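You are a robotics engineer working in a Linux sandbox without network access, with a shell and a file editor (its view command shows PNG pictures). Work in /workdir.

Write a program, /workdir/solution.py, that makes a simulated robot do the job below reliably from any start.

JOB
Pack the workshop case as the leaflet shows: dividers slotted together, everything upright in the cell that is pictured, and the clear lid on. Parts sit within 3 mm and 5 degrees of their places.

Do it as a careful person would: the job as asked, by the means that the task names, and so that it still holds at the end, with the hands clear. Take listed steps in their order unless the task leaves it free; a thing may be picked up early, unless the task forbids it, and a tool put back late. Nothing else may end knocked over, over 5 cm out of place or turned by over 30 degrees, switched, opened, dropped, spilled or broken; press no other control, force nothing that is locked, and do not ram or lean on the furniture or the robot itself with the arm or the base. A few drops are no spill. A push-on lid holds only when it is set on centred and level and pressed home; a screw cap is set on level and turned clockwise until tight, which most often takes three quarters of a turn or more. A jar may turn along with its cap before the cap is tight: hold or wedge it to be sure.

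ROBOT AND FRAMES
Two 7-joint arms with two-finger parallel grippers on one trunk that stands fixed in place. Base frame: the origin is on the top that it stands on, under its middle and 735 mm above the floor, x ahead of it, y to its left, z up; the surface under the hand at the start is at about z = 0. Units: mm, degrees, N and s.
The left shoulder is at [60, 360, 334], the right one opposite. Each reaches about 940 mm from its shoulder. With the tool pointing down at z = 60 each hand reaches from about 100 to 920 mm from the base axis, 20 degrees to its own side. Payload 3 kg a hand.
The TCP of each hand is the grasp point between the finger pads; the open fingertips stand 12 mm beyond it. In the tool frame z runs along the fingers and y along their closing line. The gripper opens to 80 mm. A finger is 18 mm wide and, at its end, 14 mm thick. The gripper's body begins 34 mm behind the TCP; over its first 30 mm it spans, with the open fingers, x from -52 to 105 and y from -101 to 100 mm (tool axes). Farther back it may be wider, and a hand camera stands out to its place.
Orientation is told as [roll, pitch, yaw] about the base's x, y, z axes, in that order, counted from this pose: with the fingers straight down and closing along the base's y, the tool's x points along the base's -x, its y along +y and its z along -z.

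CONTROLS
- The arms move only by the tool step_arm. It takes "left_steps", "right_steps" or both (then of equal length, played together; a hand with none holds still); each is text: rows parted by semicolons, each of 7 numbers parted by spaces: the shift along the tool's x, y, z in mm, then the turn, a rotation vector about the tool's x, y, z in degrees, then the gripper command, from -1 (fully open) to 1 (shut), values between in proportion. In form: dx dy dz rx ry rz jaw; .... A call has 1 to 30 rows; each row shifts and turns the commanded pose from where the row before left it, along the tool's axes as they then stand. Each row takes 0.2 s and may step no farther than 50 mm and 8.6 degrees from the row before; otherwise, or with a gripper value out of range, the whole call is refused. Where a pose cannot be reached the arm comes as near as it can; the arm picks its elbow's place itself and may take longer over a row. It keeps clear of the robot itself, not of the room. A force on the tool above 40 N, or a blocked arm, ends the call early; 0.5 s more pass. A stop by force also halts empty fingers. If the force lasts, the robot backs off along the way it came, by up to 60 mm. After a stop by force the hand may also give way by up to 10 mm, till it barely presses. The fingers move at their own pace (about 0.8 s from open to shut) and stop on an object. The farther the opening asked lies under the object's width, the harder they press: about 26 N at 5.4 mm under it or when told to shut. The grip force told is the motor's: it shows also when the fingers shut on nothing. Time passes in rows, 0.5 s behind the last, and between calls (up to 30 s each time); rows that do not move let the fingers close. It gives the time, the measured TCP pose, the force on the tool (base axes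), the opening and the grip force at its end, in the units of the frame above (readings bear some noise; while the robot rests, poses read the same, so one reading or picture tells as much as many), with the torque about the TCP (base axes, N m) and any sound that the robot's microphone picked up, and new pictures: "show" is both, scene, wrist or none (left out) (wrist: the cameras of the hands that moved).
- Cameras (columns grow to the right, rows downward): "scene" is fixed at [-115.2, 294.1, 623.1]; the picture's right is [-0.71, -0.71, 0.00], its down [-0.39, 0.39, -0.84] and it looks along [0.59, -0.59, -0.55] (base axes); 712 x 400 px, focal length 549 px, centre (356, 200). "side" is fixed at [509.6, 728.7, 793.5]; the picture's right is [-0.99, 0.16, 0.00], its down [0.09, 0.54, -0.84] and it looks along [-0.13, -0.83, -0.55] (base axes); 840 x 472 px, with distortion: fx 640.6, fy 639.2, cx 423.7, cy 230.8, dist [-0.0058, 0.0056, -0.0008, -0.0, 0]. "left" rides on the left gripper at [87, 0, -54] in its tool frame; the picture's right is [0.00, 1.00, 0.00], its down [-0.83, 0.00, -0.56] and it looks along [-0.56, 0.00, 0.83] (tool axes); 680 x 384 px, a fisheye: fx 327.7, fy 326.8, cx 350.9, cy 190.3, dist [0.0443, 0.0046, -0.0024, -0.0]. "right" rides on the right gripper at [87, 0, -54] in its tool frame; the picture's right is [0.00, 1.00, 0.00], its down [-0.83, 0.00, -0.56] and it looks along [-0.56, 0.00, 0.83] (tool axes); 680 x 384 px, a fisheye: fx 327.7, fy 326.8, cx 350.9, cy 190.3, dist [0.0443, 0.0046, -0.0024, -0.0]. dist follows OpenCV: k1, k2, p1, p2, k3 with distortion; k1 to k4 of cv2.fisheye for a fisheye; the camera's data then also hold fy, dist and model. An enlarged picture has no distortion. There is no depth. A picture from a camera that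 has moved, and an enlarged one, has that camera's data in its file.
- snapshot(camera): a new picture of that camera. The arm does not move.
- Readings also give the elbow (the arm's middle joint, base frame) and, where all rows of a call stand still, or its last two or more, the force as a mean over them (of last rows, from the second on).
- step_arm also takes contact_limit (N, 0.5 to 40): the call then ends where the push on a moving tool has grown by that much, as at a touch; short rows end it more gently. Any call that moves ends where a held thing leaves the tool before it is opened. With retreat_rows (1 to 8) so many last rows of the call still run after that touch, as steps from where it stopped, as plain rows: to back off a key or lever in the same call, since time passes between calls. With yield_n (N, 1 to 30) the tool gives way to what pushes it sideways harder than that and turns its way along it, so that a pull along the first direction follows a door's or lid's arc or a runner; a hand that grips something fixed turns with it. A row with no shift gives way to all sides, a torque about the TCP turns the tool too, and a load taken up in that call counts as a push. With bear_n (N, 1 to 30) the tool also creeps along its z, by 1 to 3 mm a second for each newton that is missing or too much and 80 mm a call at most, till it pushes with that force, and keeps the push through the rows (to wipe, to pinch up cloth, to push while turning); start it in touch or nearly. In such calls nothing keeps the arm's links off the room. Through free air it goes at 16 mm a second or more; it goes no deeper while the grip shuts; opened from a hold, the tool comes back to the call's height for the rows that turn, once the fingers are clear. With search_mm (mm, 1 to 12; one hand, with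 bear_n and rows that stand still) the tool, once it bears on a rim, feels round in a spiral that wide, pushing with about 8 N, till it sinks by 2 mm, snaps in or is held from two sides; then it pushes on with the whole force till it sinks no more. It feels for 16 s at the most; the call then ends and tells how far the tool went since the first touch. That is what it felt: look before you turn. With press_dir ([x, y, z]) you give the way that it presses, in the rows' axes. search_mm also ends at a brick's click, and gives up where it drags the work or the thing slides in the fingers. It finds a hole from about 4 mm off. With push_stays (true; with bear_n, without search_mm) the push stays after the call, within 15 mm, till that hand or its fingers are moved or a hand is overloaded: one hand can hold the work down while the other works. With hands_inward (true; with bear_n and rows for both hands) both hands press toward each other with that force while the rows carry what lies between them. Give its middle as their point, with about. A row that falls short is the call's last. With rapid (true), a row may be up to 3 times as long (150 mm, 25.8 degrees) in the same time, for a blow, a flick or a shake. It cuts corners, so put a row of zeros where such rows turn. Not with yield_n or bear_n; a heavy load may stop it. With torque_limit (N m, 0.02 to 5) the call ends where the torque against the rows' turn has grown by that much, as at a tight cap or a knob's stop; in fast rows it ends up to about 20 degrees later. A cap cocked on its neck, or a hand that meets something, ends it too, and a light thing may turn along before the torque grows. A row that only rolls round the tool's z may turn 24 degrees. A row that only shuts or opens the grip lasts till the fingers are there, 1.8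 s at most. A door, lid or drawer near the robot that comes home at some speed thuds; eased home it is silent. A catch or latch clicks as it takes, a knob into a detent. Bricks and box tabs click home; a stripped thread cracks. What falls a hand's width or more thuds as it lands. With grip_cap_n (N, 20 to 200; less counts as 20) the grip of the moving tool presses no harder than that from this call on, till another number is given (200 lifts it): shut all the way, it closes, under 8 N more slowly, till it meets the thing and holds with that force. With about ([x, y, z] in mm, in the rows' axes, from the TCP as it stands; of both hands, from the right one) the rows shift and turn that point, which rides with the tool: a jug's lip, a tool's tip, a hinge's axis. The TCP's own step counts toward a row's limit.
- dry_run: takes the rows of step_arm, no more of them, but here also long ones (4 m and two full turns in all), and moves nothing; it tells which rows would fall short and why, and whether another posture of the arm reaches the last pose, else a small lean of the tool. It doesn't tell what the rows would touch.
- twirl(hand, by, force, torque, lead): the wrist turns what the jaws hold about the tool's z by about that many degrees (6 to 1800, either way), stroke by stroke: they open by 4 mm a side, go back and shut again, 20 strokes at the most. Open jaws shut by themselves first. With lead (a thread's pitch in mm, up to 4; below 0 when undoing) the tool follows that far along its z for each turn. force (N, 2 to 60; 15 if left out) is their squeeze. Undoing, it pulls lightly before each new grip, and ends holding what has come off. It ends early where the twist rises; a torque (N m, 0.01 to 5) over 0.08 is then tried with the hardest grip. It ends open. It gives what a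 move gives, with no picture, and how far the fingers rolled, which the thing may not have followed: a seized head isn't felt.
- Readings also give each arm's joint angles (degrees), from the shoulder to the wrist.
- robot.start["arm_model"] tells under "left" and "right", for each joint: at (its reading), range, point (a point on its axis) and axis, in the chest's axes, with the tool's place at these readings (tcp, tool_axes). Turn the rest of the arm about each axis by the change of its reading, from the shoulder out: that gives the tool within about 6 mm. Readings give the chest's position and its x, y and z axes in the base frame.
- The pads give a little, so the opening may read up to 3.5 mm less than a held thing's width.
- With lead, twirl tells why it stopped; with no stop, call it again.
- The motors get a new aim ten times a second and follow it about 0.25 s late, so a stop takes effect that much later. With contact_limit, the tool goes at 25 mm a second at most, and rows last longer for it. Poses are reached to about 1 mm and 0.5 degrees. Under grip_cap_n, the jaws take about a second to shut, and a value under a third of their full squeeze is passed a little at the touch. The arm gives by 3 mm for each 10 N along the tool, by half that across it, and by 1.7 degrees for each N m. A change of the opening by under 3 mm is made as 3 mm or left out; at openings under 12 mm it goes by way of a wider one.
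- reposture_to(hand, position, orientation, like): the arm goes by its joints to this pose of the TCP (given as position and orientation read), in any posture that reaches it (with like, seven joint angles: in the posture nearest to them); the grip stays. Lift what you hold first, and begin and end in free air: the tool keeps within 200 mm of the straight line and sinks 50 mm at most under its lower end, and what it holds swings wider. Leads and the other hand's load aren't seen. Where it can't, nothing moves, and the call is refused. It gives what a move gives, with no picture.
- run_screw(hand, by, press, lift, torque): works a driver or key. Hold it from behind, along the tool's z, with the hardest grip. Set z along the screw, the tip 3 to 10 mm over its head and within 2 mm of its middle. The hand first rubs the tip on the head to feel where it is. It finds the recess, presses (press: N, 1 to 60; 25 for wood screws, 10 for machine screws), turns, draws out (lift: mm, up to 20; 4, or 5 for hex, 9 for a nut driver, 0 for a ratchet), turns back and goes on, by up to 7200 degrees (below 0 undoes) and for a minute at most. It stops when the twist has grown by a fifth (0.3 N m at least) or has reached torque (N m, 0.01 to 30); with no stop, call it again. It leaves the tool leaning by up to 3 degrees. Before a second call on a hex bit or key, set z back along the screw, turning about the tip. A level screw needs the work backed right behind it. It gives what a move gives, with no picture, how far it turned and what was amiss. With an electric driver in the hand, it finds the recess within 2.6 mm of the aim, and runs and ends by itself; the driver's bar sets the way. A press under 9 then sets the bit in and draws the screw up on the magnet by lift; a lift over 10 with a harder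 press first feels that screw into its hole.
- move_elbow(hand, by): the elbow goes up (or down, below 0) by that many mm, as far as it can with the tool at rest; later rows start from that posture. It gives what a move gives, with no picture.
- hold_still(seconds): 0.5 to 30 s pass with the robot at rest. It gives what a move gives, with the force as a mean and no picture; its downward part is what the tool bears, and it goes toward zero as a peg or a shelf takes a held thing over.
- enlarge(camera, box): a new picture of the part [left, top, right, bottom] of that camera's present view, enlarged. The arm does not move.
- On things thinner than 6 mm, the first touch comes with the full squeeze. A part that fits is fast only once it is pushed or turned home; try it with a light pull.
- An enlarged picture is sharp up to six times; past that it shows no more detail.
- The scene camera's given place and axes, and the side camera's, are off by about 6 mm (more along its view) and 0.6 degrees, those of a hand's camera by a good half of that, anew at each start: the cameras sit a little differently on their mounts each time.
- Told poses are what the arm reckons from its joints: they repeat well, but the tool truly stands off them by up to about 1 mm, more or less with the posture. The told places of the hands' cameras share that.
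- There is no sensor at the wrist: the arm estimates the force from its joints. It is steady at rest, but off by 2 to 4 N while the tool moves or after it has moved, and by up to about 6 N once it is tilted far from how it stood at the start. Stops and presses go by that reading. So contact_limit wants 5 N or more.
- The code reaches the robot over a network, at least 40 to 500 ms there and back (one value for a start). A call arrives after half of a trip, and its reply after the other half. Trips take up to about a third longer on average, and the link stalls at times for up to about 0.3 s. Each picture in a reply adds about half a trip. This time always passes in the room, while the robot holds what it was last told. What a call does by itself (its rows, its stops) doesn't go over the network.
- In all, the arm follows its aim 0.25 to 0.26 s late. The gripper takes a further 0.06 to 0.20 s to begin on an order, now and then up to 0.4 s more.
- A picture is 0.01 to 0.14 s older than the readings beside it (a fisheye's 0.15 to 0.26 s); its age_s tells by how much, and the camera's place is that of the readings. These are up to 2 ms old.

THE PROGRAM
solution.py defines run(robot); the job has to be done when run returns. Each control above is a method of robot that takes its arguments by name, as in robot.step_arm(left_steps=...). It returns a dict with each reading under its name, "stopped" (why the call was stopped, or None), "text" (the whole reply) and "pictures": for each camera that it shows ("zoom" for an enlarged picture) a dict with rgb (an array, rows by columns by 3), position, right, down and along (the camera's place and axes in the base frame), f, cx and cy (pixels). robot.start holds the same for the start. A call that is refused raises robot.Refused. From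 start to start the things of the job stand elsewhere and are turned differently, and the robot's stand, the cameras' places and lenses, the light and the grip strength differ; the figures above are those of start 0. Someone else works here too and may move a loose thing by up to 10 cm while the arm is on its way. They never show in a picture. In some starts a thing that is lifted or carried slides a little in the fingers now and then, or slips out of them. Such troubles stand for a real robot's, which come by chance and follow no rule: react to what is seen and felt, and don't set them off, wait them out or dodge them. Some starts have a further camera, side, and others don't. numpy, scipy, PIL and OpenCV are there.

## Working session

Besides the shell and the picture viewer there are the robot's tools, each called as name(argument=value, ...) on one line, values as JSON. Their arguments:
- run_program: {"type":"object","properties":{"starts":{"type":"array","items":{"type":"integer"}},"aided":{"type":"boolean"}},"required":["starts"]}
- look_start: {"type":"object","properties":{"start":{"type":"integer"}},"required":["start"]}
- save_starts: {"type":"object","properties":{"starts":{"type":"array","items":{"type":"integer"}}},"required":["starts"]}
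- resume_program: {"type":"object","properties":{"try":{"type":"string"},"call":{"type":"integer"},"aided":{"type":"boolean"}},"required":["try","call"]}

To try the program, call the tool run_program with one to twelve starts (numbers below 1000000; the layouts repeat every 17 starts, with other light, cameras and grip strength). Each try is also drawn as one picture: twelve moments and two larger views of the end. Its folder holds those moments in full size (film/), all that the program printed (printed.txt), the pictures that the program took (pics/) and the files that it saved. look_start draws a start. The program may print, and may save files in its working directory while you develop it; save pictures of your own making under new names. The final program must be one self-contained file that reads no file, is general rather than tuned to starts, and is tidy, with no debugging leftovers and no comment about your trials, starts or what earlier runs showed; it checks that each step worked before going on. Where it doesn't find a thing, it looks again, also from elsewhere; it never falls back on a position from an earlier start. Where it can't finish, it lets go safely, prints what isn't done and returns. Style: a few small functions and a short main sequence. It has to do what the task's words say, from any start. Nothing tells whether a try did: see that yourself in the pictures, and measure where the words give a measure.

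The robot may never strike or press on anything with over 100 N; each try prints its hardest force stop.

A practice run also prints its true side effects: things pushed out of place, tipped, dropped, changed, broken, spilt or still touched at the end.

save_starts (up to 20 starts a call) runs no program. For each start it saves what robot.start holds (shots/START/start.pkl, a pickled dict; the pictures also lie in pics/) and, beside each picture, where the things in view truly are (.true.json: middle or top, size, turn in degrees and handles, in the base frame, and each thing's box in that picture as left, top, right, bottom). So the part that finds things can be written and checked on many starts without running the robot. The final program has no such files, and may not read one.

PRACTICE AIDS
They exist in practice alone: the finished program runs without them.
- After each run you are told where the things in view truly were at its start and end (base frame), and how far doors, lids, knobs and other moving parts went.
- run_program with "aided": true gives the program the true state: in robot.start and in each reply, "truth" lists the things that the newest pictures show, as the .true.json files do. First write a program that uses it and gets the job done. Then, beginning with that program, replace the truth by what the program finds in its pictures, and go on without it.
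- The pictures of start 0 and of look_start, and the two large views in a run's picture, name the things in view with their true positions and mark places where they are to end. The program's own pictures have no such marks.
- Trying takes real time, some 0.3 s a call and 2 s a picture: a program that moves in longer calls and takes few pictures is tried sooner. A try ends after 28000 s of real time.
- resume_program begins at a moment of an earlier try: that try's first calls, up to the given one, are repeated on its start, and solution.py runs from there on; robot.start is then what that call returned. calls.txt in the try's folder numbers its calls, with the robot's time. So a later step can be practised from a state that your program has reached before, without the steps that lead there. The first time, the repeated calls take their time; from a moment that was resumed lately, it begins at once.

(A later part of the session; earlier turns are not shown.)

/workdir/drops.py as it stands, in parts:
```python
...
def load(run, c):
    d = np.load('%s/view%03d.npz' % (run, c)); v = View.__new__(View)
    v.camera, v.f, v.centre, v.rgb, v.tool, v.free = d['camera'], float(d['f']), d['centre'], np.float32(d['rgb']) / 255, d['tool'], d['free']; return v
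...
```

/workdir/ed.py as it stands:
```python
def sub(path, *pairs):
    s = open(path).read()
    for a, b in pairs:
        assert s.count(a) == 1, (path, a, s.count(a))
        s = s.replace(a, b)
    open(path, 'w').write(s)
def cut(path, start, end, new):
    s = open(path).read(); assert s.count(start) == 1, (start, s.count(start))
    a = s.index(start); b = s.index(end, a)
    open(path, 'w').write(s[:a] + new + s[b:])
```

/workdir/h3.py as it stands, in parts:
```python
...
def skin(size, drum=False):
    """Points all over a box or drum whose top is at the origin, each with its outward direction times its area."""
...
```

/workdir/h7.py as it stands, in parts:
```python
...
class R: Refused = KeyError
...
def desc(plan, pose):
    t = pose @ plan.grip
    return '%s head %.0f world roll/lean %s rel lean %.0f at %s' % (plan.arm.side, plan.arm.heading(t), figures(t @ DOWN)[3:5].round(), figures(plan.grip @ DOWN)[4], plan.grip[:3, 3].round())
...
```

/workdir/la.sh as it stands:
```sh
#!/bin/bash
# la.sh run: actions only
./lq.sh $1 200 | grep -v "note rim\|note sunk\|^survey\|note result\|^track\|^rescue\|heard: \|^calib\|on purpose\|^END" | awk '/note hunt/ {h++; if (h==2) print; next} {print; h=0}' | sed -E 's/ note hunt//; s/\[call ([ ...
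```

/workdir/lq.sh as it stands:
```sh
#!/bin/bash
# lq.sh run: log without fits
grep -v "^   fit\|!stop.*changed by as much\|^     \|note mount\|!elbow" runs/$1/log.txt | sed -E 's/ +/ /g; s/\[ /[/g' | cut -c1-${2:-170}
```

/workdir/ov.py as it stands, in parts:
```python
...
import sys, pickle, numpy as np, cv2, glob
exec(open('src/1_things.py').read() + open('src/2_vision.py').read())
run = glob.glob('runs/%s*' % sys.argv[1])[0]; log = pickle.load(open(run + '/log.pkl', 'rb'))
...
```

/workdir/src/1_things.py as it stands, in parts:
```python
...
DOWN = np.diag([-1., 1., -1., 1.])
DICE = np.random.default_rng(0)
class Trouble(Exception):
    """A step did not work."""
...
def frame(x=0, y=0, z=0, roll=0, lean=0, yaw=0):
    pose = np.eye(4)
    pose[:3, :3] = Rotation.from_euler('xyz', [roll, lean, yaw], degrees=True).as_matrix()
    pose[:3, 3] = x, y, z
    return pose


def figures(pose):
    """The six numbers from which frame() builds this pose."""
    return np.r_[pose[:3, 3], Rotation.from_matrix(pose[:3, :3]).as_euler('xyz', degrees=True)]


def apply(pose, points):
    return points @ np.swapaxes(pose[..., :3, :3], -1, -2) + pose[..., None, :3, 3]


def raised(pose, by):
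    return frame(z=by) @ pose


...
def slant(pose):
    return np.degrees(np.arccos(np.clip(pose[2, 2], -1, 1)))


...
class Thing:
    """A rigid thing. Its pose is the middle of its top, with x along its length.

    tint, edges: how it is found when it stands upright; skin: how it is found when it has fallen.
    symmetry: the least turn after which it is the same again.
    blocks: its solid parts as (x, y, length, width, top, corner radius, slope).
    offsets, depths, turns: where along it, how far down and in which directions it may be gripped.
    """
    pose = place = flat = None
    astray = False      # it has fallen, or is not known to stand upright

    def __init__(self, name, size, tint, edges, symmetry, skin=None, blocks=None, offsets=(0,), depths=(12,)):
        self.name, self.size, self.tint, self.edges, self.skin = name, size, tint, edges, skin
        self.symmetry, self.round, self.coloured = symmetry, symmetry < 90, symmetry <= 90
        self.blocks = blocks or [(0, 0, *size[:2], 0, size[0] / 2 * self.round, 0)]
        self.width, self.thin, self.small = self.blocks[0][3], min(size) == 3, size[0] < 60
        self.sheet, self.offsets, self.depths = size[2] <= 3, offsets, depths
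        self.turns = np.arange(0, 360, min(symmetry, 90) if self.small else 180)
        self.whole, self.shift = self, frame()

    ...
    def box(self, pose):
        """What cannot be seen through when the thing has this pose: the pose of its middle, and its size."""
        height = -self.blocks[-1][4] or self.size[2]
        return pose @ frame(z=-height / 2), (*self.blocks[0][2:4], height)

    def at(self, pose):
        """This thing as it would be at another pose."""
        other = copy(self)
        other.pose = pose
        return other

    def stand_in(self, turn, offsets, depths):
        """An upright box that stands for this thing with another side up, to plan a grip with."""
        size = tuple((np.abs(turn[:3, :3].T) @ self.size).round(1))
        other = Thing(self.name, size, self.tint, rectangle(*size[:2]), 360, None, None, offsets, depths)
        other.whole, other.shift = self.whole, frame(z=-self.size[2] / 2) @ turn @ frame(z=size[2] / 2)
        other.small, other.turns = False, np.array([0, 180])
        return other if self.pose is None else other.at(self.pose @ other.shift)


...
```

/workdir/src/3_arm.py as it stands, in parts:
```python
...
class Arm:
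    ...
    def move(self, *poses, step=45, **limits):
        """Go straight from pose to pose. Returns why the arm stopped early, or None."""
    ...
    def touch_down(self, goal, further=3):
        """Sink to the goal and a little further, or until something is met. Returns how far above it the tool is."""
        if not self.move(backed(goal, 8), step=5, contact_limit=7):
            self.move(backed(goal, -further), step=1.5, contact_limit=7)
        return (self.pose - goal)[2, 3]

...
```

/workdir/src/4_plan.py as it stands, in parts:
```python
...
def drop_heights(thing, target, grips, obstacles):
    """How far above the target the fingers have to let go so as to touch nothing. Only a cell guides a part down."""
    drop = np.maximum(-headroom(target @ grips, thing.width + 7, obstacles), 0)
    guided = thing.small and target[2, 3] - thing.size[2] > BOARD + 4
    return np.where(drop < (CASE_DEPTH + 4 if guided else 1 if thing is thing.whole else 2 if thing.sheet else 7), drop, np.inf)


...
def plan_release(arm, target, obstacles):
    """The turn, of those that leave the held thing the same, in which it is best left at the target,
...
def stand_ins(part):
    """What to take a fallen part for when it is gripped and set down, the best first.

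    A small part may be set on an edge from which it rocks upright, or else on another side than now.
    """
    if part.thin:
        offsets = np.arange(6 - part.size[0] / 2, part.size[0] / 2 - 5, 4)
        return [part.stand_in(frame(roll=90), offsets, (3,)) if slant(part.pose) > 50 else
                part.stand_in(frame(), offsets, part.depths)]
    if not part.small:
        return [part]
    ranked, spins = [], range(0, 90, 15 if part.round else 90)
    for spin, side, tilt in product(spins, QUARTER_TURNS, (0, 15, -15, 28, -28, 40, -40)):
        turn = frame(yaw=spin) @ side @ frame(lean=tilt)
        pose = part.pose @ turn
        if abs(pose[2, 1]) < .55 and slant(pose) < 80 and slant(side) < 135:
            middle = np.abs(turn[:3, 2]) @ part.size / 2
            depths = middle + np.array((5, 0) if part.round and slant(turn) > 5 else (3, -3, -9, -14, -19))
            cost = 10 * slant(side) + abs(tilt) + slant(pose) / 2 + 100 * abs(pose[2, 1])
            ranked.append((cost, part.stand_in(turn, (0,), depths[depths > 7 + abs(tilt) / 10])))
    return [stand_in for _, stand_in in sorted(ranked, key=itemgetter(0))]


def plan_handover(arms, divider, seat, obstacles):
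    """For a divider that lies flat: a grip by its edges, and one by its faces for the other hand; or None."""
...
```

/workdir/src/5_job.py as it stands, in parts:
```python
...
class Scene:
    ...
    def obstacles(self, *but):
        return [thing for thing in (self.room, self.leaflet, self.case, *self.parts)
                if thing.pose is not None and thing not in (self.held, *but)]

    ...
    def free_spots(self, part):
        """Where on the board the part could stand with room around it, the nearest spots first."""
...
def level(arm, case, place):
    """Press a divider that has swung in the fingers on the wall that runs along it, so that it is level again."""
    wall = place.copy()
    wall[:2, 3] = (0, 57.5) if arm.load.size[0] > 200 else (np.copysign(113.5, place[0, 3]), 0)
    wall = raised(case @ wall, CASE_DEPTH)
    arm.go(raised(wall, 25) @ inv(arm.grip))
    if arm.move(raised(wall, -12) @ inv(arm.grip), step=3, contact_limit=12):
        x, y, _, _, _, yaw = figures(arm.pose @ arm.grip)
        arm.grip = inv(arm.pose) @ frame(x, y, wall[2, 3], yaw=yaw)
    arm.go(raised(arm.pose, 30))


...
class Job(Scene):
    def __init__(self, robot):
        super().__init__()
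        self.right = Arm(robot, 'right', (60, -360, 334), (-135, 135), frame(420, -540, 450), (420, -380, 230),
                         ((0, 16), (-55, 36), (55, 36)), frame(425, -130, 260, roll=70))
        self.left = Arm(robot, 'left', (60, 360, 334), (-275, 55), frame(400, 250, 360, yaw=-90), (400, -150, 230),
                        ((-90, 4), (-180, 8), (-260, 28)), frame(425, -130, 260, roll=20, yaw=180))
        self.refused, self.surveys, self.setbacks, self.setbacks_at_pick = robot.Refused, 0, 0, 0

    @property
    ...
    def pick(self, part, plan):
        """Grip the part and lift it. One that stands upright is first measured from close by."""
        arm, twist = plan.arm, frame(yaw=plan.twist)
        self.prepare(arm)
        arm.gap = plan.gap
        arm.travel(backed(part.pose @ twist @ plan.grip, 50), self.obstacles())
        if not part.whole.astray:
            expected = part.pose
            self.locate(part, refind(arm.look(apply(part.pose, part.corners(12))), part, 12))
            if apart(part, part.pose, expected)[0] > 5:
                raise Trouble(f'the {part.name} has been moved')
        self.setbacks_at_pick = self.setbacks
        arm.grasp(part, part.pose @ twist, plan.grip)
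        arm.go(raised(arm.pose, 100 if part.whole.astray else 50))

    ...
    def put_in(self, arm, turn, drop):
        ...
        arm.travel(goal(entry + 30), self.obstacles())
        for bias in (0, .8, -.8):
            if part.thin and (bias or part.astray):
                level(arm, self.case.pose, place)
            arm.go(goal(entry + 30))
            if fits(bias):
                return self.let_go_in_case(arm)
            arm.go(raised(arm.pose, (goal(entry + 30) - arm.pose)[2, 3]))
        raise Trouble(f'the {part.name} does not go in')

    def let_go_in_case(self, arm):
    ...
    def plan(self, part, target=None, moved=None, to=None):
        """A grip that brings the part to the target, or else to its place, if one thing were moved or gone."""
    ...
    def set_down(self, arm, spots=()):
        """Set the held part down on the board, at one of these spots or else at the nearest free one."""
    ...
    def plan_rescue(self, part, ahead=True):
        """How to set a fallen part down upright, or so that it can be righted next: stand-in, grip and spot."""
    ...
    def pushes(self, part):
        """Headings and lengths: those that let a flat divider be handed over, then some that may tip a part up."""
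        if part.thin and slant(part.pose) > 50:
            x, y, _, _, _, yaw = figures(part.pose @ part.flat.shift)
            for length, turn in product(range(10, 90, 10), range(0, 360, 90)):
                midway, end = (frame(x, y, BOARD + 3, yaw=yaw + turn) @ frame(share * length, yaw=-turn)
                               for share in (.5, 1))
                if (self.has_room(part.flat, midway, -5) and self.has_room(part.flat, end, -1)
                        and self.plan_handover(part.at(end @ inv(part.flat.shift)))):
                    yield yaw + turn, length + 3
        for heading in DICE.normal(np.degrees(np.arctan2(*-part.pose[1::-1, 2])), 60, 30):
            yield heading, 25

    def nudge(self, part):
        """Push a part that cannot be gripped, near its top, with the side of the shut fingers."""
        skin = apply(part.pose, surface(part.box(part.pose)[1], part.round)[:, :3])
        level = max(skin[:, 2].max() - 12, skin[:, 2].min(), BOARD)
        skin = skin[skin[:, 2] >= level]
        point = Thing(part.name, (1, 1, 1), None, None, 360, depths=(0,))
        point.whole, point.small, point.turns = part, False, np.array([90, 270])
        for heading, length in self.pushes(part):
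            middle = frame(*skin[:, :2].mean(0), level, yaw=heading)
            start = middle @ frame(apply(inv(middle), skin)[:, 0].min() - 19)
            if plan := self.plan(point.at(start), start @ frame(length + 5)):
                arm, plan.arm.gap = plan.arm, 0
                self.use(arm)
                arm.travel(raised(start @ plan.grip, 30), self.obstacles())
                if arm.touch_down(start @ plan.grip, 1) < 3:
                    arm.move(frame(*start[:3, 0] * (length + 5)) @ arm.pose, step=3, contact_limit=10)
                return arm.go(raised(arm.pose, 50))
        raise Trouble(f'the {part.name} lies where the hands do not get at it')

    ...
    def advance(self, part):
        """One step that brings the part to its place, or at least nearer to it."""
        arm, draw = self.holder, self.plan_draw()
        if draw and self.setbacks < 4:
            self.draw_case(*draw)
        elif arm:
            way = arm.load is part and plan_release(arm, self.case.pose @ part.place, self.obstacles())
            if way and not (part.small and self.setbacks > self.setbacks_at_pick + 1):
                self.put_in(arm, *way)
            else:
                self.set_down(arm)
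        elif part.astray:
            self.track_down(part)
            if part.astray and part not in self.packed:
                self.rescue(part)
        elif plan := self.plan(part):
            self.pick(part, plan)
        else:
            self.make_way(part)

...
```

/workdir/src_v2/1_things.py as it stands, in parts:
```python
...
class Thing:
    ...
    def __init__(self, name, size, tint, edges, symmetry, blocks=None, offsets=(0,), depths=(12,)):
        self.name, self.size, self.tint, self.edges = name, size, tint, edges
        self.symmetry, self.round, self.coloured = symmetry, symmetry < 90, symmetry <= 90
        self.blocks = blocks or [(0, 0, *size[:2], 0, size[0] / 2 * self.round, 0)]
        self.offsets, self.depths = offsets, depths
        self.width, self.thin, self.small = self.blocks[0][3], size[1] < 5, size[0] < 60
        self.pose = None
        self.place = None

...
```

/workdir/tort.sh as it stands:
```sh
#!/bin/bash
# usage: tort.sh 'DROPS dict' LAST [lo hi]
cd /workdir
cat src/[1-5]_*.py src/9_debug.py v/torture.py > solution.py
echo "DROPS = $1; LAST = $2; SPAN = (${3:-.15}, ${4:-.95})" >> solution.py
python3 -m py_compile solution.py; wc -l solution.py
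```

View /workdir/v/a.png

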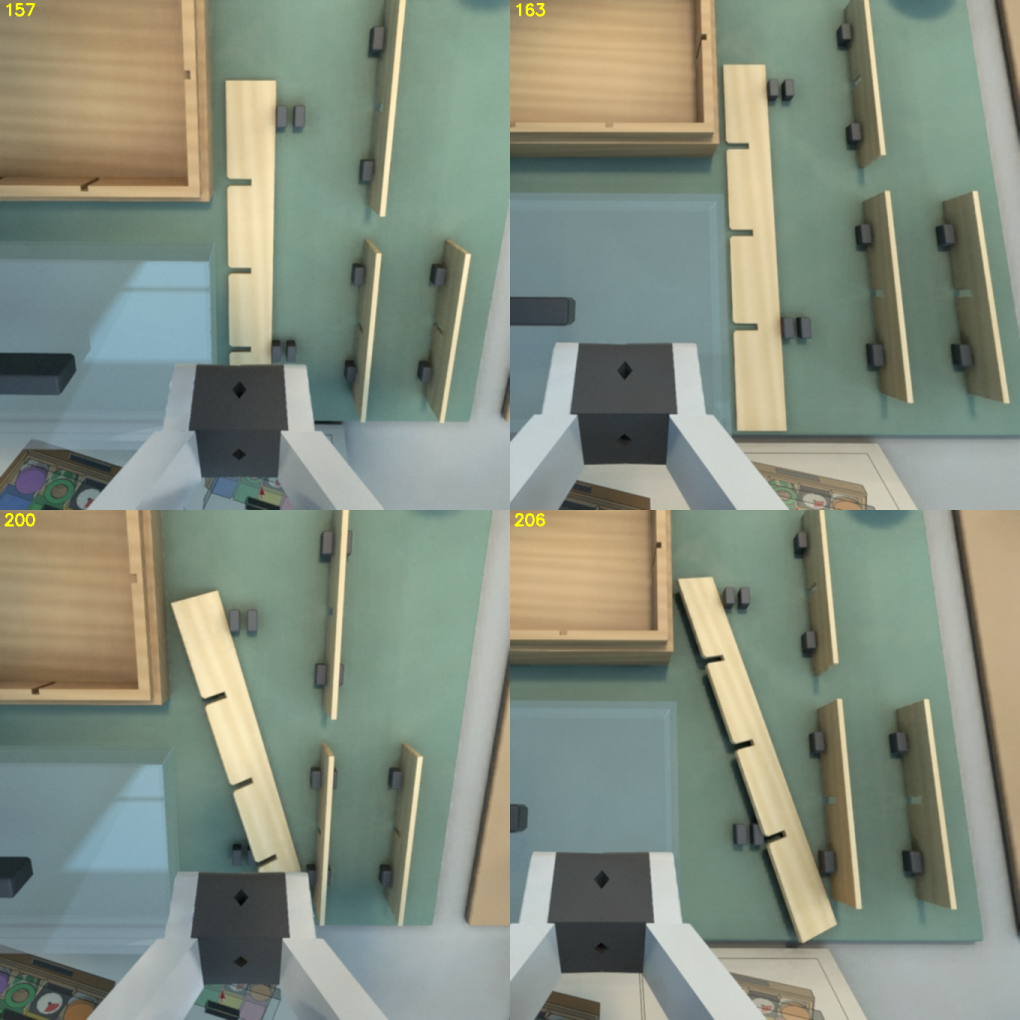

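```bash
cd /workdir && python3 - <<'EOF'
from ed import *
sub('src/1_things.py',
("""    astray = False      # it has fallen, or is not known to stand upright
""", """    astray = False      # it has fallen, or is not known to stand upright
    sheet = False       # it is so low that the fingertips have to go down to what it lies on
"""),
("""        self.sheet, self.offsets, self.depths = size[2] <= 3, offsets, depths
""", """        self.offsets, self.depths = offsets, depths
"""),
("""        other.small, other.turns = False, np.array([0, 180])
""", """        other.small, other.sheet, other.turns = False, self.thin and slant(turn) > 45, np.array([0, 180])
"""))
sub('src/4_plan.py',
("""1 if thing is thing.whole else 2 if thing.sheet else 7)""", """1 if thing is thing.whole else 7)"""),
("""        return [part.stand_in(frame(roll=90), offsets, (3,)) if slant(part.pose) > 50 else
                part.stand_in(frame(), offsets, part.depths)]
""", """        if slant(part.pose) <= 50:
            return [part.stand_in(frame(), offsets, part.depths)]
        return [part.stand_in(frame(roll=90 - roll), offsets, (3 + 28 * np.sin(np.radians(abs(roll))),))
                for roll in (0, figures(part.pose @ frame(roll=90))[3])]
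"""))
sub('src/5_job.py',
("step=3, contact_limit=12):", "step=2, contact_limit=26):"),
("""        self.refused, self.surveys, self.setbacks, self.setbacks_at_pick = robot.Refused, 0, 0, 0
""", """        self.refused, self.surveys, self.setbacks = robot.Refused, 0, 0
"""),
("""        self.setbacks_at_pick = self.setbacks
""", ""),
("""        raise Trouble(f'the {part.name} does not go in')
""", """        self.set_down(arm)
        raise Trouble(f'the {part.name} does not go in')
"""),
("""            way = arm.load is part and plan_release(arm, self.case.pose @ part.place, self.obstacles())
            if way and not (part.small and self.setbacks > self.setbacks_at_pick + 1):
""", """            if way := arm.load is part and plan_release(arm, self.case.pose @ part.place, self.obstacles()):
"""),
("""        for heading in DICE.normal(np.degrees(np.arctan2(*-part.pose[1::-1, 2])), 60, 30):
            yield heading, 25
""", """        for heading in DICE.normal(np.degrees(np.arctan2(*-part.pose[1::-1, 2])), 70, 60):
            yield heading, 25, DICE.uniform(-.4, .4) * part.thin
"""),
("""                    yield yaw + turn, length + 3
""", """                    yield yaw + turn, length + 3, 0
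"""),
('''"""Headings and lengths: those that let a flat divider be handed over, then some that may tip a part up."""''',
 '''"""Heading, length and offset of the pushes that let a flat divider be handed over, then of random ones."""'''),
("""        point.whole, point.small, point.turns = part, False, np.array([90, 270])
        for heading, length in self.pushes(part):
            middle = frame(*skin[:, :2].mean(0), level, yaw=heading)
            start = middle @ frame(apply(inv(middle), skin)[:, 0].min() - 19)
            if plan := self.plan(point.at(start), start @ frame(length + 5)):
""", """        point.whole, point.small, point.sheet, point.turns = part, False, True, np.array([90, 270])
        for heading, length, offset in self.pushes(part):
            aim = frame(*(skin.mean(0) + offset * part.size[0] * part.pose[:3, 0])[:2], level, yaw=heading)
            along, across, _ = apply(inv(aim), skin).T
            start = aim @ frame(along[np.abs(across) < 14].min(initial=0) - 19)
            if plan := self.plan(point.at(start), start @ frame(length + 5)):
"""),
("""                if arm.touch_down(start @ plan.grip, 1) < 3:
                    arm.move(frame(*start[:3, 0] * (length + 5)) @ arm.pose, step=3, contact_limit=10)
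""", """                if arm.touch_down(start @ plan.grip) < 3:
                    clear = raised(arm.pose, 1.3)
                    arm.move(clear, frame(*start[:3, 0] * (length + 5)) @ clear, step=3, contact_limit=10)
"""))
EOF
cat > h13.py <<'EOF'
"""h13.py run k... : replay rescue planning from hunts.pkl"""
from drops import *
from h7 import desc, R
def job_from(h):
    R.start = pickle.load(open('shots/0/start.pkl', 'rb')); j = Job(R)
    for p, q in zip(j.parts, h['poses']): p.pose = q
    j.case.pose, j.leaflet.pose, j.room.blocks, j.area, j.wood = h['case'], h['leaflet'], h['blocks'], h['area'], h['wood']
    j.packed = [j.parts[i] for i in h['packed']]; part = j.parts[h['index']]; part.pose = h['pose']; part.astray = True
    return j, part
class Done(Exception): pass
def show(j, part):
    t0 = time.time(); print(part.name, figures(part.box(part.pose)[0]), 'slant %.0f' % slant(part.pose), end=': ')
    if plan := part.thin and slant(part.pose) <= 50 and j.plan(part): print('direct', desc(plan, part.pose), end='')
    elif plans := part.thin and j.plan_handover(part): print('handover', desc(plans[0], part.pose @ part.flat.shift), end='')
    elif m := j.plan_rescue(part): print('move %.0f' % slant(m[0].shift), desc(m[1], m[0].pose), 'to', figures(m[2])[[0, 1, 5]].round(), end='')
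    else:
        def stop(arm, goal, *a): print('nudge from', arm.side, figures(goal @ DOWN), end=''); raise Done
        j.use = lambda a: None; old = Arm.travel; Arm.travel = stop
        try: j.nudge(part)
        except Done: pass
        except Trouble: print('NONE', end='')
        Arm.travel = old
    print(' %.1fs' % (time.time() - t0), flush=True)
if __name__ == '__main__':
    for run in sorted(glob.glob('runs/' + sys.argv[1])):
        H = pickle.load(open(run + '/hunts.pkl', 'rb')); print(run)
        for k, h in enumerate(H):
            if k % 2 and 'pose' in h and (len(sys.argv) < 3 or str(k) in sys.argv[2:]): print(k, end=' '); show(*job_from(h))
EOF
timeout 550 python3 h13.py '036*'
```

```text
runs/036_start11
1 long divider [ 357.6 -317.5   43.2  -90.     0.   -62.6] slant 90: handover left head -63 world roll/lean [0. 0.] rel lean 0 at [31.  0.  9.] 0.3s
3 short divider [ 318.9 -232.3    9.5  -90.     0.  -177.8] slant 90: nudge from right [ 394.9 -230.7   52.     0.    16.   -87.8] 2.4s
5 short divider [ 288.4 -232.5    9.5  -90.     0.  -178.5] slant 90: nudge from right [ 364.4 -231.8   52.     0.    16.    91.5] 1.6s
7 short divider [ 275.2 -233.     9.5  -90.     0.  -178.8] slant 90: handover left head -179 world roll/lean [0. 0.] rel lean 0 at [43.  0.  9.] 0.1s
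runs/036_start13
1 long divider [ 395.5 -228.5    9.5  -90.     0.   179. ] slant 90: nudge from right [ 365.1 -190.7   52.    -0.    16.   -34.3] 6.8s
3 long divider [ 395.6 -228.4    9.5  -90.     0.   179.2] slant 90: nudge from right [ 264.2 -211.4   52.4    0.    20.    84. ] 7.5s
5 long divider [ 395.1 -226.6    9.5  -90.     0.   179.8] slant 90: nudge from right [ 397.3 -191.2   52.     0.    16.   -50.9] 3.4s
7 long divider [ 421.  -226.4    9.5  -90.     0.   179.8] slant 90: handover left head -180 world roll/lean [0. 4.] rel lean 4 at [35.  0. 10.] 0.3s
9 long divider [ 423.1 -200.4   14.5  -69.    -0.1 -163.9] slant 69: nudge from left [ 499.8 -213.7   52.9    0.    20.  -151.2] 5.0s
11 long divider [ 422.8 -200.1   14.1  -68.8   -0.4 -163.6] slant 69: nudge from right [ 454.3 -228.3   52.3    0.    12.    54.9] 48.9s
13 long divider [ 422.9 -200.4   14.2  -68.8   -0.3 -163.8] slant 69: nudge from right [ 395.4 -172.1   51.2   -0.     4.    54.6] 47.5s
runs/036_start15
1 long divider [ 321.9 -334.5   43.1  -90.    -0.   111.3] slant 90: handover left head -249 world roll/lean [ 0. 16.] rel lean 16 at [31.  0. 11.] 0.2s
3 short divider [ 311.4 -313.2   27.     0.     0.   179.7] slant 0: direct right head -0 world roll/lean [ 0. 16.] rel lean 16 at [-24.   0.  -2.] 0.1s
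5 short divider [ 300.6 -308.2   43.6  -90.     0.   175.4] slant 90: move 90 right head -5 world roll/lean [ 0. 16.] rel lean 16 at [-5.  0. 11.] to [ 257. -186.  -90.] 1.9s
runs/036_start5
1 long divider [ 351.8 -249.    39.   -72.    12.9  132.9] slant 72: handover left head -231 world roll/lean [20. 28.] rel lean 16 at [31.  0. 11.] 0.3s
3 short divider [ 409.6 -196.3   14.5  -90.8    4.8 -177. ] slant 91: handover left head -177 world roll/lean [-1. 17.] rel lean 12 at [35.  0. 11.] 0.1s
5 short divider [ 314.1 -400.1   43.6  -90.     0.  -170.5] slant 90: move 90 right head 10 world roll/lean [ 0. 16.] rel lean 16 at [-1.  0. 11.] to [ 379. -204. -179.] 6.2s
```

```bash
cd /workdir && cat > t4.py <<'EOF'
from h13 import *
H = pickle.load(open('runs/036_start13/hunts.pkl', 'rb'))
for k in (9, 11):
    j, part = job_from(H[k])
    for s in stand_ins(part):
        p = j.plan(s, s.pose); print(s.size, figures(s.pose), p and desc(p, s.pose))
        if p:
            spots = list(j.free_spots(s)); print(len(spots), [figures(x)[[0, 1, 5]] for x in spots])
            for x in spots[:10]: print(bool(j.plan(s, x)), bool(j.plan_handover(part.at(x @ inv(s.shift)))), end='; ')
EOF
python3 t4.py
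```

```text
(np.float64(226.0), np.float64(28.0), np.float64(3.0)) [ 423.  -199.9   15.9   21.    -0.1 -163.9] None
(np.float64(226.0), np.float64(27.2), np.float64(12.8)) [ 423.1 -200.4   20.9    0.    -0.1 -163.9] left head -164 world roll/lean [ 0. 12.] rel lean 12 at [9. 0. 1.]
0 []
(np.float64(226.0), np.float64(28.0), np.float64(3.0)) [ 422.7 -199.6   15.5   21.2   -0.4 -163.6] None
(np.float64(226.0), np.float64(27.2), np.float64(12.9)) [ 422.9 -200.1   20.6    0.    -0.4 -163.6] left head -164 world roll/lean [ 0. 16.] rel lean 16 at [41.  0.  1.]
28 [array([ 221.1, -247.2,  -90.2]), array([ 221.1, -247.2,   89.8]), array([ 221.1, -259.2,  -90.2]), array([ 221.1, -259.2,   89.8]), array([ 221.1, -271.2,  -90.2]), array([ 221.1, -271.2,   89.8]), array([ 221.1, -283.2,  -90.2]), array([ 221.1, -283.2,   89.8]), array([ 221.1, -295.2,  -90.2]), array([ 221.1, -295.2,   89.8]), array([ 221.1, -307.2,  -90.2]), array([ 221.1, -307.2,   89.8]), array([ 221.1, -319.2,  -90.2]), array([ 221.1, -319.2,   89.8]), array([ 221.1, -331.2,  -90.2]), array([ 221.1, -331.2,   89.8]), array([ 221.1, -343.2,  -90.2]), array([ 221.1, -343.2,   89.8]), array([ 221.1, -355.2,  -90.2]), array([ 221.1, -355.2,   89.8]), array([ 221.1, -367.2,  -90.2]), array([ 221.1, -367.2,   89.8]), array([ 221.1, -379.2,  -90.2]), array([ 221.1, -379.2,   89.8]), array([ 221.1, -391.2,  -90.2]), array([ 221.1, -391.2,   89.8]), array([ 221.1, -403.2,  -90.2]), array([ 221.1, -403.2,   89.8])]
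True False; True False; False False; True False; False False; True False; False False; True False; False False; False False; 
```

```bash
cd /workdir && ./tort.sh '{0:1,1:1,2:1,3:1}' 4
```

```text
1495 solution.py
```

run_program(starts=[5,11,13,15], aided=true)

```text
start 5: the program ran to its end; ended at 776 s after 416 calls; force stops 0; side effects: none; picture: runs/037_start5/film.png
truly, at the start (base frame, mm): workshop case middle [290.0, -375.0, 25.0], turned -89.0 degrees; long divider middle [382.0, -208.0, 22.0], turned 1.0 degrees; short divider middle [436.0, -157.0, 22.0], turned 1.0 degrees; short divider middle [435.0, -107.0, 22.0], turned 1.0 degrees; short divider middle [301.0, -159.0, 22.0], turned 1.0 degrees; pink note cube middle [478.0, -551.0, 31.0], turned -89.0 degrees; yellow note cube middle [314.0, -636.0, 31.0], turned -89.0 degrees; green note cube middle [228.0, -556.0, 31.0], turned -89.0 degrees; blue note cube middle [479.0, -633.0, 31.0], turned -89.0 degrees; pin tub middle [396.0, -635.0, 31.0], turned -89.0 degrees; timer middle [313.0, -554.0, 28.0], turned -89.0 degrees; magnet tub middle [210.0, -108.0, 31.0], turned -89.0 degrees; red sticker roll middle [395.0, -553.0, 19.0], turned -89.0 degrees; green sticker roll middle [229.0, -638.0, 19.0], turned -89.0 degrees; clear lid middle [450.0, -372.0, 37.0], turned -89.0 degrees; blue ink cartridge middle [487.0, 15.0, 60.0], turned -90.0 degrees
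truly, at the end (base frame, mm): workshop case middle [288.0, -378.0, 25.0], turned -89.0 degrees; long divider middle [288.0, -378.0, 28.0], turned -89.0 degrees; short divider middle [288.0, -378.0, 28.0], turned 1.0 degrees; short divider middle [289.0, -434.0, 28.0], turned 1.0 degrees; short divider middle [287.0, -321.0, 28.0], turned 1.0 degrees; pink note cube middle [478.0, -551.0, 31.0], turned -89.0 degrees; yellow note cube middle [315.0, -636.0, 31.0], turned -89.0 degrees; green note cube middle [228.0, -556.0, 31.0], turned -89.0 degrees; blue note cube middle [479.0, -633.0, 31.0], turned -89.0 degrees; pin tub middle [396.0, -635.0, 31.0], turned -89.0 degrees; timer middle [313.0, -554.0, 28.0], turned -89.0 degrees; magnet tub middle [210.0, -108.0, 31.0], turned -89.0 degrees; red sticker roll middle [395.0, -553.0, 19.0], turned -89.0 degrees; green sticker roll middle [230.0, -638.0, 19.0], turned -89.0 degrees; clear lid middle [450.0, -372.0, 37.0], turned -89.0 degrees; red barrel middle [487.0, 265.0, 55.0], turned -90.0 degrees
dropped on purpose
dropped on purpose
dropped on purpose
dropped on purpose
Not packed: pink cube, yellow cube, green cube, blue cube, pin tub, timer, red roll, magnet tub, green roll, lid

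start 11: the program ran to its end; ended at 1735 s after 756 calls; force stops 0; side effects: none; picture: runs/037_start11/film.png
truly, at the start (base frame, mm): workshop case middle [307.0, -370.0, 25.0], turned -90.0 degrees; long divider middle [402.0, -205.0, 22.0], turned 0.0 degrees; short divider middle [457.0, -155.0, 22.0], turned 0.0 degrees; short divider middle [457.0, -105.0, 22.0], turned 0.0 degrees; short divider middle [322.0, -155.0, 22.0], turned 0.0 degrees; pink note cube middle [492.0, -550.0, 31.0], turned -90.0 degrees; yellow note cube middle [327.0, -632.0, 31.0], turned -90.0 degrees; green note cube middle [242.0, -550.0, 31.0], turned -90.0 degrees; blue note cube middle [492.0, -632.0, 31.0], turned -90.0 degrees; pin tub middle [409.0, -632.0, 31.0], turned -90.0 degrees; timer middle [327.0, -550.0, 28.0], turned -90.0 degrees; magnet tub middle [232.0, -102.0, 31.0], turned -90.0 degrees; red sticker roll middle [409.0, -550.0, 19.0], turned -90.0 degrees; green sticker roll middle [242.0, -632.0, 19.0], turned -90.0 degrees; clear lid middle [467.0, -370.0, 37.0], turned -90.0 degrees; blue ink cartridge middle [487.0, 15.0, 60.0], turned -90.0 degrees
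truly, at the end (base frame, mm): workshop case middle [292.0, -367.0, 25.0], turned -85.0 degrees; long divider middle [292.0, -367.0, 28.0], turned 95.0 degrees; short divider middle [293.0, -367.0, 28.0], turned 5.0 degrees; short divider middle [297.0, -423.0, 28.0], turned -175.0 degrees; short divider middle [287.0, -311.0, 28.0], turned 5.0 degrees; pink note cube middle [492.0, -550.0, 31.0], turned -90.0 degrees; yellow note cube middle [327.0, -632.0, 31.0], turned -90.0 degrees; green note cube middle [242.0, -550.0, 31.0], turned -90.0 degrees; blue note cube middle [492.0, -632.0, 31.0], turned -90.0 degrees; pin tub middle [409.0, -632.0, 31.0], turned -90.0 degrees; timer middle [327.0, -550.0, 28.0], turned -90.0 degrees; magnet tub middle [232.0, -102.0, 31.0], turned -90.0 degrees; red sticker roll middle [409.0, -550.0, 19.0], turned -90.0 degrees; green sticker roll middle [242.0, -632.0, 19.0], turned -90.0 degrees; clear lid middle [467.0, -372.0, 37.0], turned -90.0 degrees; red barrel middle [487.0, 265.0, 55.0], turned -90.0 degrees
dropped on purpose
dropped on purpose
dropped on purpose
the fingers did not close on the short divider
dropped on purpose
Not packed: pink cube, yellow cube, green cube, blue cube, pin tub, timer, red roll, magnet tub, green roll, lid

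start 13: the program ran to its end; ended at 822 s after 405 calls; force stops 0; side effects: none; picture: runs/037_start13/film.png
truly, at the start (base frame, mm): workshop case middle [307.0, -370.0, 25.0], turned -90.0 degrees; long divider middle [402.0, -205.0, 22.0], turned 0.0 degrees; short divider middle [457.0, -155.0, 22.0], turned 0.0 degrees; short divider middle [457.0, -105.0, 22.0], turned 0.0 degrees; short divider middle [322.0, -155.0, 22.0], turned 0.0 degrees; pink note cube middle [492.0, -550.0, 31.0], turned -90.0 degrees; yellow note cube middle [327.0, -632.0, 31.0], turned -90.0 degrees; green note cube middle [242.0, -550.0, 31.0], turned -90.0 degrees; blue note cube middle [492.0, -632.0, 31.0], turned -90.0 degrees; pin tub middle [409.0, -632.0, 31.0], turned -90.0 degrees; timer middle [327.0, -550.0, 28.0], turned -90.0 degrees; magnet tub middle [232.0, -102.0, 31.0], turned -90.0 degrees; red sticker roll middle [409.0, -550.0, 19.0], turned -90.0 degrees; green sticker roll middle [242.0, -632.0, 19.0], turned -90.0 degrees; clear lid middle [467.0, -370.0, 37.0], turned -90.0 degrees; blue ink cartridge middle [487.0, 15.0, 60.0], turned -90.0 degrees
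truly, at the end (base frame, mm): workshop case middle [301.0, -353.0, 25.0], turned -89.0 degrees; long divider middle [301.0, -353.0, 28.0], turned -89.0 degrees; short divider middle [457.0, -155.0, 22.0], turned 0.0 degrees; short divider middle [457.0, -105.0, 22.0], turned 0.0 degrees; short divider middle [401.0, -212.0, 10.0], turned -179.0 degrees; pink note cube middle [492.0, -550.0, 31.0], turned -90.0 degrees; yellow note cube middle [327.0, -632.0, 31.0], turned -90.0 degrees; green note cube middle [242.0, -550.0, 31.0], turned -90.0 degrees; blue note cube middle [492.0, -632.0, 31.0], turned -90.0 degrees; pin tub middle [409.0, -632.0, 31.0], turned -90.0 degrees; timer middle [327.0, -550.0, 28.0], turned -90.0 degrees; magnet tub middle [232.0, -102.0, 31.0], turned -90.0 degrees; red sticker roll middle [409.0, -550.0, 19.0], turned -90.0 degrees; green sticker roll middle [242.0, -632.0, 19.0], turned -90.0 degrees; clear lid middle [467.0, -371.0, 37.0], turned -90.0 degrees; red barrel middle [487.0, 265.0, 55.0], turned -90.0 degrees
dropped on purpose
dropped on purpose
something is in the way of the short divider
something is in the way of the short divider
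something is in the way of the short divider
something is in the way of the short divider
Not packed: short divider, short divider, short divider, pink cube, yellow cube, green cube, blue cube, pin tub, timer, red roll, magnet tub, green roll, lid

start 15: the program ran to its end; ended at 1326 s after 571 calls; force stops 1, the hardest at 41 N; side effects: none; picture: runs/037_start15/film.png
truly, at the start (base frame, mm): workshop case middle [307.0, -370.0, 25.0], turned -90.0 degrees; long divider middle [402.0, -205.0, 22.0], turned 0.0 degrees; short divider middle [457.0, -155.0, 22.0], turned 0.0 degrees; short divider middle [457.0, -105.0, 22.0], turned 0.0 degrees; short divider middle [322.0, -155.0, 22.0], turned 0.0 degrees; pink note cube middle [492.0, -550.0, 31.0], turned -90.0 degrees; yellow note cube middle [327.0, -632.0, 31.0], turned -90.0 degrees; green note cube middle [242.0, -550.0, 31.0], turned -90.0 degrees; blue note cube middle [492.0, -632.0, 31.0], turned -90.0 degrees; pin tub middle [409.0, -632.0, 31.0], turned -90.0 degrees; timer middle [327.0, -550.0, 28.0], turned -90.0 degrees; magnet tub middle [232.0, -102.0, 31.0], turned -90.0 degrees; red sticker roll middle [409.0, -550.0, 19.0], turned -90.0 degrees; green sticker roll middle [242.0, -632.0, 19.0], turned -90.0 degrees; clear lid middle [467.0, -370.0, 37.0], turned -90.0 degrees; blue ink cartridge middle [487.0, 15.0, 60.0], turned -90.0 degrees
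truly, at the end (base frame, mm): workshop case middle [281.0, -369.0, 25.0], turned -89.0 degrees; long divider middle [281.0, -369.0, 28.0], turned 91.0 degrees; short divider middle [281.0, -370.0, 28.0], turned 1.0 degrees; short divider middle [282.0, -426.0, 28.0], turned 1.0 degrees; short divider middle [281.0, -313.0, 28.0], turned 1.0 degrees; pink note cube middle [492.0, -550.0, 31.0], turned -90.0 degrees; yellow note cube middle [327.0, -632.0, 31.0], turned -90.0 degrees; green note cube middle [242.0, -550.0, 31.0], turned -90.0 degrees; blue note cube middle [492.0, -632.0, 31.0], turned -90.0 degrees; pin tub middle [409.0, -632.0, 31.0], turned -90.0 degrees; timer middle [327.0, -550.0, 28.0], turned -90.0 degrees; magnet tub middle [232.0, -102.0, 31.0], turned -90.0 degrees; red sticker roll middle [409.0, -550.0, 19.0], turned -90.0 degrees; green sticker roll middle [242.0, -632.0, 19.0], turned -90.0 degrees; clear lid middle [467.0, -370.0, 37.0], turned -90.0 degrees; red barrel middle [487.0, 265.0, 55.0], turned -90.0 degrees
dropped on purpose
dropped on purpose
dropped on purpose
dropped on purpose
Not packed: pink cube, yellow cube, green cube, blue cube, pin tub, timer, red roll, magnet tub, green roll, lid
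```

```bash
cd /workdir && for r in 037_start13 037_start11 037_start15; do echo == $r; ./la.sh $r 150 | cut -c1-140; done
```

```text
== 037_start13
pick @24 long divider left yaw -180 lean 16 off [-28. 0. -1.9] gap 15
put_in @43 left long divider gap 2.5 yaw -270 drop 0.0
DROP long divider 13 16 18
 long divider [311.6 -355.1 32.3 -1.0 -7.8 99.1] 0.6 False TRUE [311.0, -356.0] top 47.0 yaw -81.0 tilt 90
hand_over @83 long divider
pick @83 long divider left yaw -261 lean 16 off [31. 0. 11.0] gap 40.0
put_in @101 right long divider gap 3.0 yaw -90 drop 0.0
PACKED long divider
pick @127 short divider right yaw -0 lean 24 off [-28. 0. -1.3] gap 15
put_in @136 right short divider gap 2.5 yaw -0 drop 0.0
DROP short divider 4 7 9
 short divider [303.8 -281.3 44.2 0. 0. 175.6] 0.5 False TRUE [307.0, -282.0] top 45.0 yaw -4.0 tilt 90
nudge @175 short divider
 short divider [303.4 -261.4 43.9 0. 0. -2.1] 0.5 False TRUE [299.0, -262.0] top 45.0 yaw -2.0 tilt 90
nudge @201 short divider
 short divider [313.9 -254.6 44.5 0. 0. 158.3] 0.6 False TRUE [314.0, -255.0] top 45.0 yaw -21.0 tilt 90
pick @228 short divider left yaw -22 lean 16 off [-1. 0. 11.0] gap 40.0
set_down @236 left short divider gap 26.9
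 short divider [401.1 -211.3 11. 0. 0. 0.3] 0.9 False TRUE [401.0, -212.0] top 11.0 yaw -179.0 tilt 90
hand_over @266 short divider
pick @266 short divider left yaw 0 lean 16 off [31. 0. 11.0] gap 34.0
 TROUBLE call 272 something is in the way of the short divider
 short divider [401.1 -211.3 11. 0. 0. 0.3] 0.8 False TRUE [401.0, -212.0] top 11.0 yaw -179.0 tilt 90
hand_over @305 short divider
pick @305 short divider left yaw 0 lean 16 off [31. 0. 11.0] gap 34.0
 TROUBLE call 311 something is in the way of the short divider
 short divider [401.0 -211.4 11. 0. 0. 0.3] 0.9 False TRUE [401.0, -212.0] top 11.0 yaw -179.0 tilt 90
hand_over @344 short divider
pick @344 short divider left yaw 0 lean 16 off [31. 0. 11.0] gap 34.0
 TROUBLE call 350 something is in the way of the short divider
 short divider [401.1 -211.3 11. 0. 0. 0.4] 0.8 False TRUE [401.0, -212.0] top 11.0 yaw -179.0 tilt 90
hand_over @383 short divider
pick @383 short divider left yaw 0 lean 16 off [31. 0. 11.0] gap 34.0
 TROUBLE call 389 something is in the way of the short divider
GAVE UP short divider
== 037_start11
pick @26 long divider left yaw -180 lean 16 off [-28. 0. -1.9] gap 15
put_in @45 left long divider gap 2.5 yaw -270 drop 0.0
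DROP long divider 10 13 17
 long divider [362.3 -312.4 44.8 0. 0. -56.8 ] 0.7 False TRUE [361.0, -312.0] top 45.0 yaw -57.0 tilt 90
hand_over @85 long divider
pick @85 long divider left yaw -57 lean 0 off [31. 0. 9.] gap 40.0
put_in @105 right long divider gap 3.0 yaw -90 drop 0.0
PACKED long divider
pick @132 short divider right yaw -0 lean 24 off [-28. 0. -1.3] gap 15
put_in @141 right short divider gap 3.0 yaw 0 drop 0.0
DROP short divider 5 8 9
 short divider [314. -275.6 43.8 0. 0. 178.4] 0.5 False TRUE [313.0, -275.0] top 45.0 yaw -2.0 tilt 90
nudge @180 short divider
 short divider [292.3 -274.1 43.0 9.5 0.6 -176.5] 0.5 False TRUE [290.0, -274.0] top 45.0 yaw 3.0 tilt 90
nudge @206 short divider
 short divider [283.8 -253.4 44.2 0. 0. -169.3] 0.6 False TRUE [283.0, -254.0] top 45.0 yaw 11.0 tilt 90
pick @232 short divider right yaw 11 lean 16 off [-13. 0. 11.0] gap 40.0
set_down @239 right short divider gap 27.0
 short divider [365.2 -235.0 11. 0. 0. -84.2] 0.7 False TRUE [365.0, -235.0] top 11.0 yaw 96.0 tilt 90
pick @266 short divider right yaw -84 lean 8 off [-11. 0. 10.1] gap 40.0
set_down @273 right short divider gap 26.8
 short divider [401.3 -210.7 11. 0. 0. 5.4 ] 0.9 False TRUE [401.0, -211.0] top 11.0 yaw -174.0 tilt 90
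hand_over @300 short divider
pick @300 short divider left yaw 5 lean 16 off [31. 0. 11.0] gap 40.0
put_in @318 right short divider gap 2.5 yaw 5 drop 0.0
PACKED short divider
pick @344 short divider right yaw -0 lean 28 off [-28. 0. -1.1] gap 15
put_in @353 right short divider gap 3.0 yaw 5 drop 0.0
DROP short divider 6 9 12
 short divider [340.1 -306.6 43.9 0. 0. 13.1] 0.5 False TRUE [340.0, -306.0] top 45.0 yaw 13.0 tilt 90
pick @392 short divider right yaw 13 lean 8 off [13. 0. 10.1] gap 40.0
set_down @399 right short divider gap 27.0
 short divider [366.0 -234.9 11. 0. 0. -84.3 ] 0.8 False TRUE [365.0, -235.0] top 11.0 yaw 96.0 tilt 90
pick @426 short divider right yaw -84 lean 8 off [-11. 0. 10.1] gap 40.0
set_down @433 right short divider gap 26.8
 short divider [401.8 -210.5 11. 0. 0. 4.8] 0.9 False TRUE [402.0, -211.0] top 11.0 yaw -175.0 tilt 90
hand_over @462 short divider
pick @462 short divider left yaw 5 lean 16 off [31. 0. 11.0] gap 40.0
put_in @480 right short divider gap 2.5 yaw 5 drop 0.0
PACKED short divider
pick @506 short divider right yaw -0 lean 24 off [-28. 0. -1.3] gap 15
set_down @515 right short divider gap 2.5
pick @521 short divider right yaw 5 lean 24 off [-28. 0. -1.3] gap 15
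 TROUBLE call 529 the fingers did not close on the short divider
 short divider [462.2 -137.9 16.8 17.9 -1.9 -175.8] 0.8 False TRUE [462.0, -138.0] top 23.0 yaw 4.0 tilt 70
nudge @563 short divider
 short divider [438.1 -139.7 16.4 23.8 -0.1 179.3] 0.7 False TRUE [438.0, -140.0] top 23.0 yaw -1.0 tilt 64
nudge @589 short divider
 short divider [437.9 -129.4 11. 0. 0. 179.6] 0.9 False TRUE [438.0, -129.0] top 11.0 yaw 0.0 tilt 90
hand_over @615 short divider
pick @615 short divider left yaw -180 lean 16 off [43. 0. 11.0] gap 40.0
put_in @633 right short divider gap 2.5 yaw 5 drop 0.0
DROP short divider 6 9 15
 short divider [379.7 -223.9 11. 0. 0. 3.3] 0.8 False TRUE [379.0, -224.0] top 11.0 yaw 4.0 tilt 90
pick @673 short divider right yaw 3 lean 4 off [9. 0. 9.6] gap 40.0
set_down @680 right short divider gap 27.0
 short divider [377.2 -236.1 11. 0. 0. 95.1] 0.9 False TRUE [377.0, -236.0] top 11.0 yaw 95.0 tilt 90
hand_over @707 short divider
pick @707 short divider left yaw -265 lean 16 off [31. 0. 11.0] gap 40.0
put_in @727 right short divider gap 2.5 yaw 5 drop 0.0
PACKED short divider
== 037_start15
pick @26 long divider left yaw -180 lean 16 off [-28. 0. -1.9] gap 15
put_in @45 left long divider gap 2.3 yaw -270 drop 0.0
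DROP long divider 3 6 17
 long divider [392.9 -227.9 11. 0. 0. -179.9] 0.7 False TRUE [393.0, -229.0] top 11.0 yaw 0.0 tilt 90
nudge @85 long divider
 !stop call 88 stopped in row 7 (right hand): the force on the tool passed its limit at 41 N (the readings are from after the stop); the com
 long divider [416.2 -228.5 11. 0. 0. -179.8] 0.6 False TRUE [417.0, -229.0] top 11.0 yaw 0.0 tilt 90
hand_over @111 long divider
pick @111 long divider left yaw -180 lean 16 off [31. 0. 11.0] gap 40.0
draw_case @129 left None gap 44.1
put_in @139 right long divider gap 2.3 yaw 90 drop 0.0
PACKED long divider
pick @188 short divider right yaw -0 lean 28 off [24. 0. -1.1] gap 15
put_in @197 right short divider gap 2.3 yaw 1 drop 0.0
DROP short divider 7 9 9
 short divider [257.5 -340.9 44.7 0. 0. -178.9] 0.7 False TRUE [258.0, -342.0] top 45.0 yaw 1.0 tilt 90
pick @236 short divider left yaw 1 lean 20 off [7. -0. 11.3] gap 40.0
set_down @244 left short divider gap 27.0
 short divider [363.7 -234.2 11. 0. 0. 90.8] 0.8 False TRUE [364.0, -235.0] top 11.0 yaw -89.0 tilt 90
hand_over @272 short divider
pick @272 short divider left yaw -269 lean 4 off [51. 0. 9.6] gap 40.0
put_in @290 right short divider gap 2.3 yaw 1 drop 0.0
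PACKED short divider
pick @316 short divider right yaw -0 lean 32 off [-28. 0. -1.0] gap 15
put_in @325 right short divider gap 2.7 yaw 1 drop 0.0
DROP short divider 6 9 12
 short divider [351.4 -310.4 39.2 7.8 -27.9 162.0] 0.5 False TRUE [351.0, -311.0] top 68.0 yaw -18.0 tilt 82
pick @364 short divider right yaw -14 lean 16 off [51. -0. 11.0] gap 40.0
set_down @371 right short divider gap 27.0
 short divider [376.2 -269.5 11. 0. 0. 90.2] 0.8 False TRUE [376.0, -270.0] top 11.0 yaw -90.0 tilt 90
hand_over @398 short divider
pick @398 short divider left yaw -270 lean 16 off [39. 0. 11.0] gap 40.0
put_in @416 right short divider gap 2.3 yaw 1 drop 0.0
PACKED short divider
pick @442 short divider right yaw -0 lean 28 off [24. 0. -1.1] gap 15
put_in @451 right short divider gap 2.7 yaw 1 drop 0.0
DROP short divider 7 10 14
 short divider [384.3 -281.7 43.7 0. 0. -174.3] 0.8 False TRUE [384.0, -283.0] top 45.0 yaw 6.0 tilt 90
pick @490 short divider right yaw 6 lean 12 off [39. -0. 10.6] gap 40.0
set_down @497 right short divider gap 27.0
 short divider [376.3 -269.6 11. 0. 0. 91.0] 0.8 False TRUE [377.0, -271.0] top 11.0 yaw -89.0 tilt 90
hand_over @524 short divider
pick @524 short divider left yaw -269 lean 16 off [39. 0. 11.0] gap 40.0
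put_in @542 right short divider gap 2.3 yaw 1 drop 0.0
PACKED short divider
```

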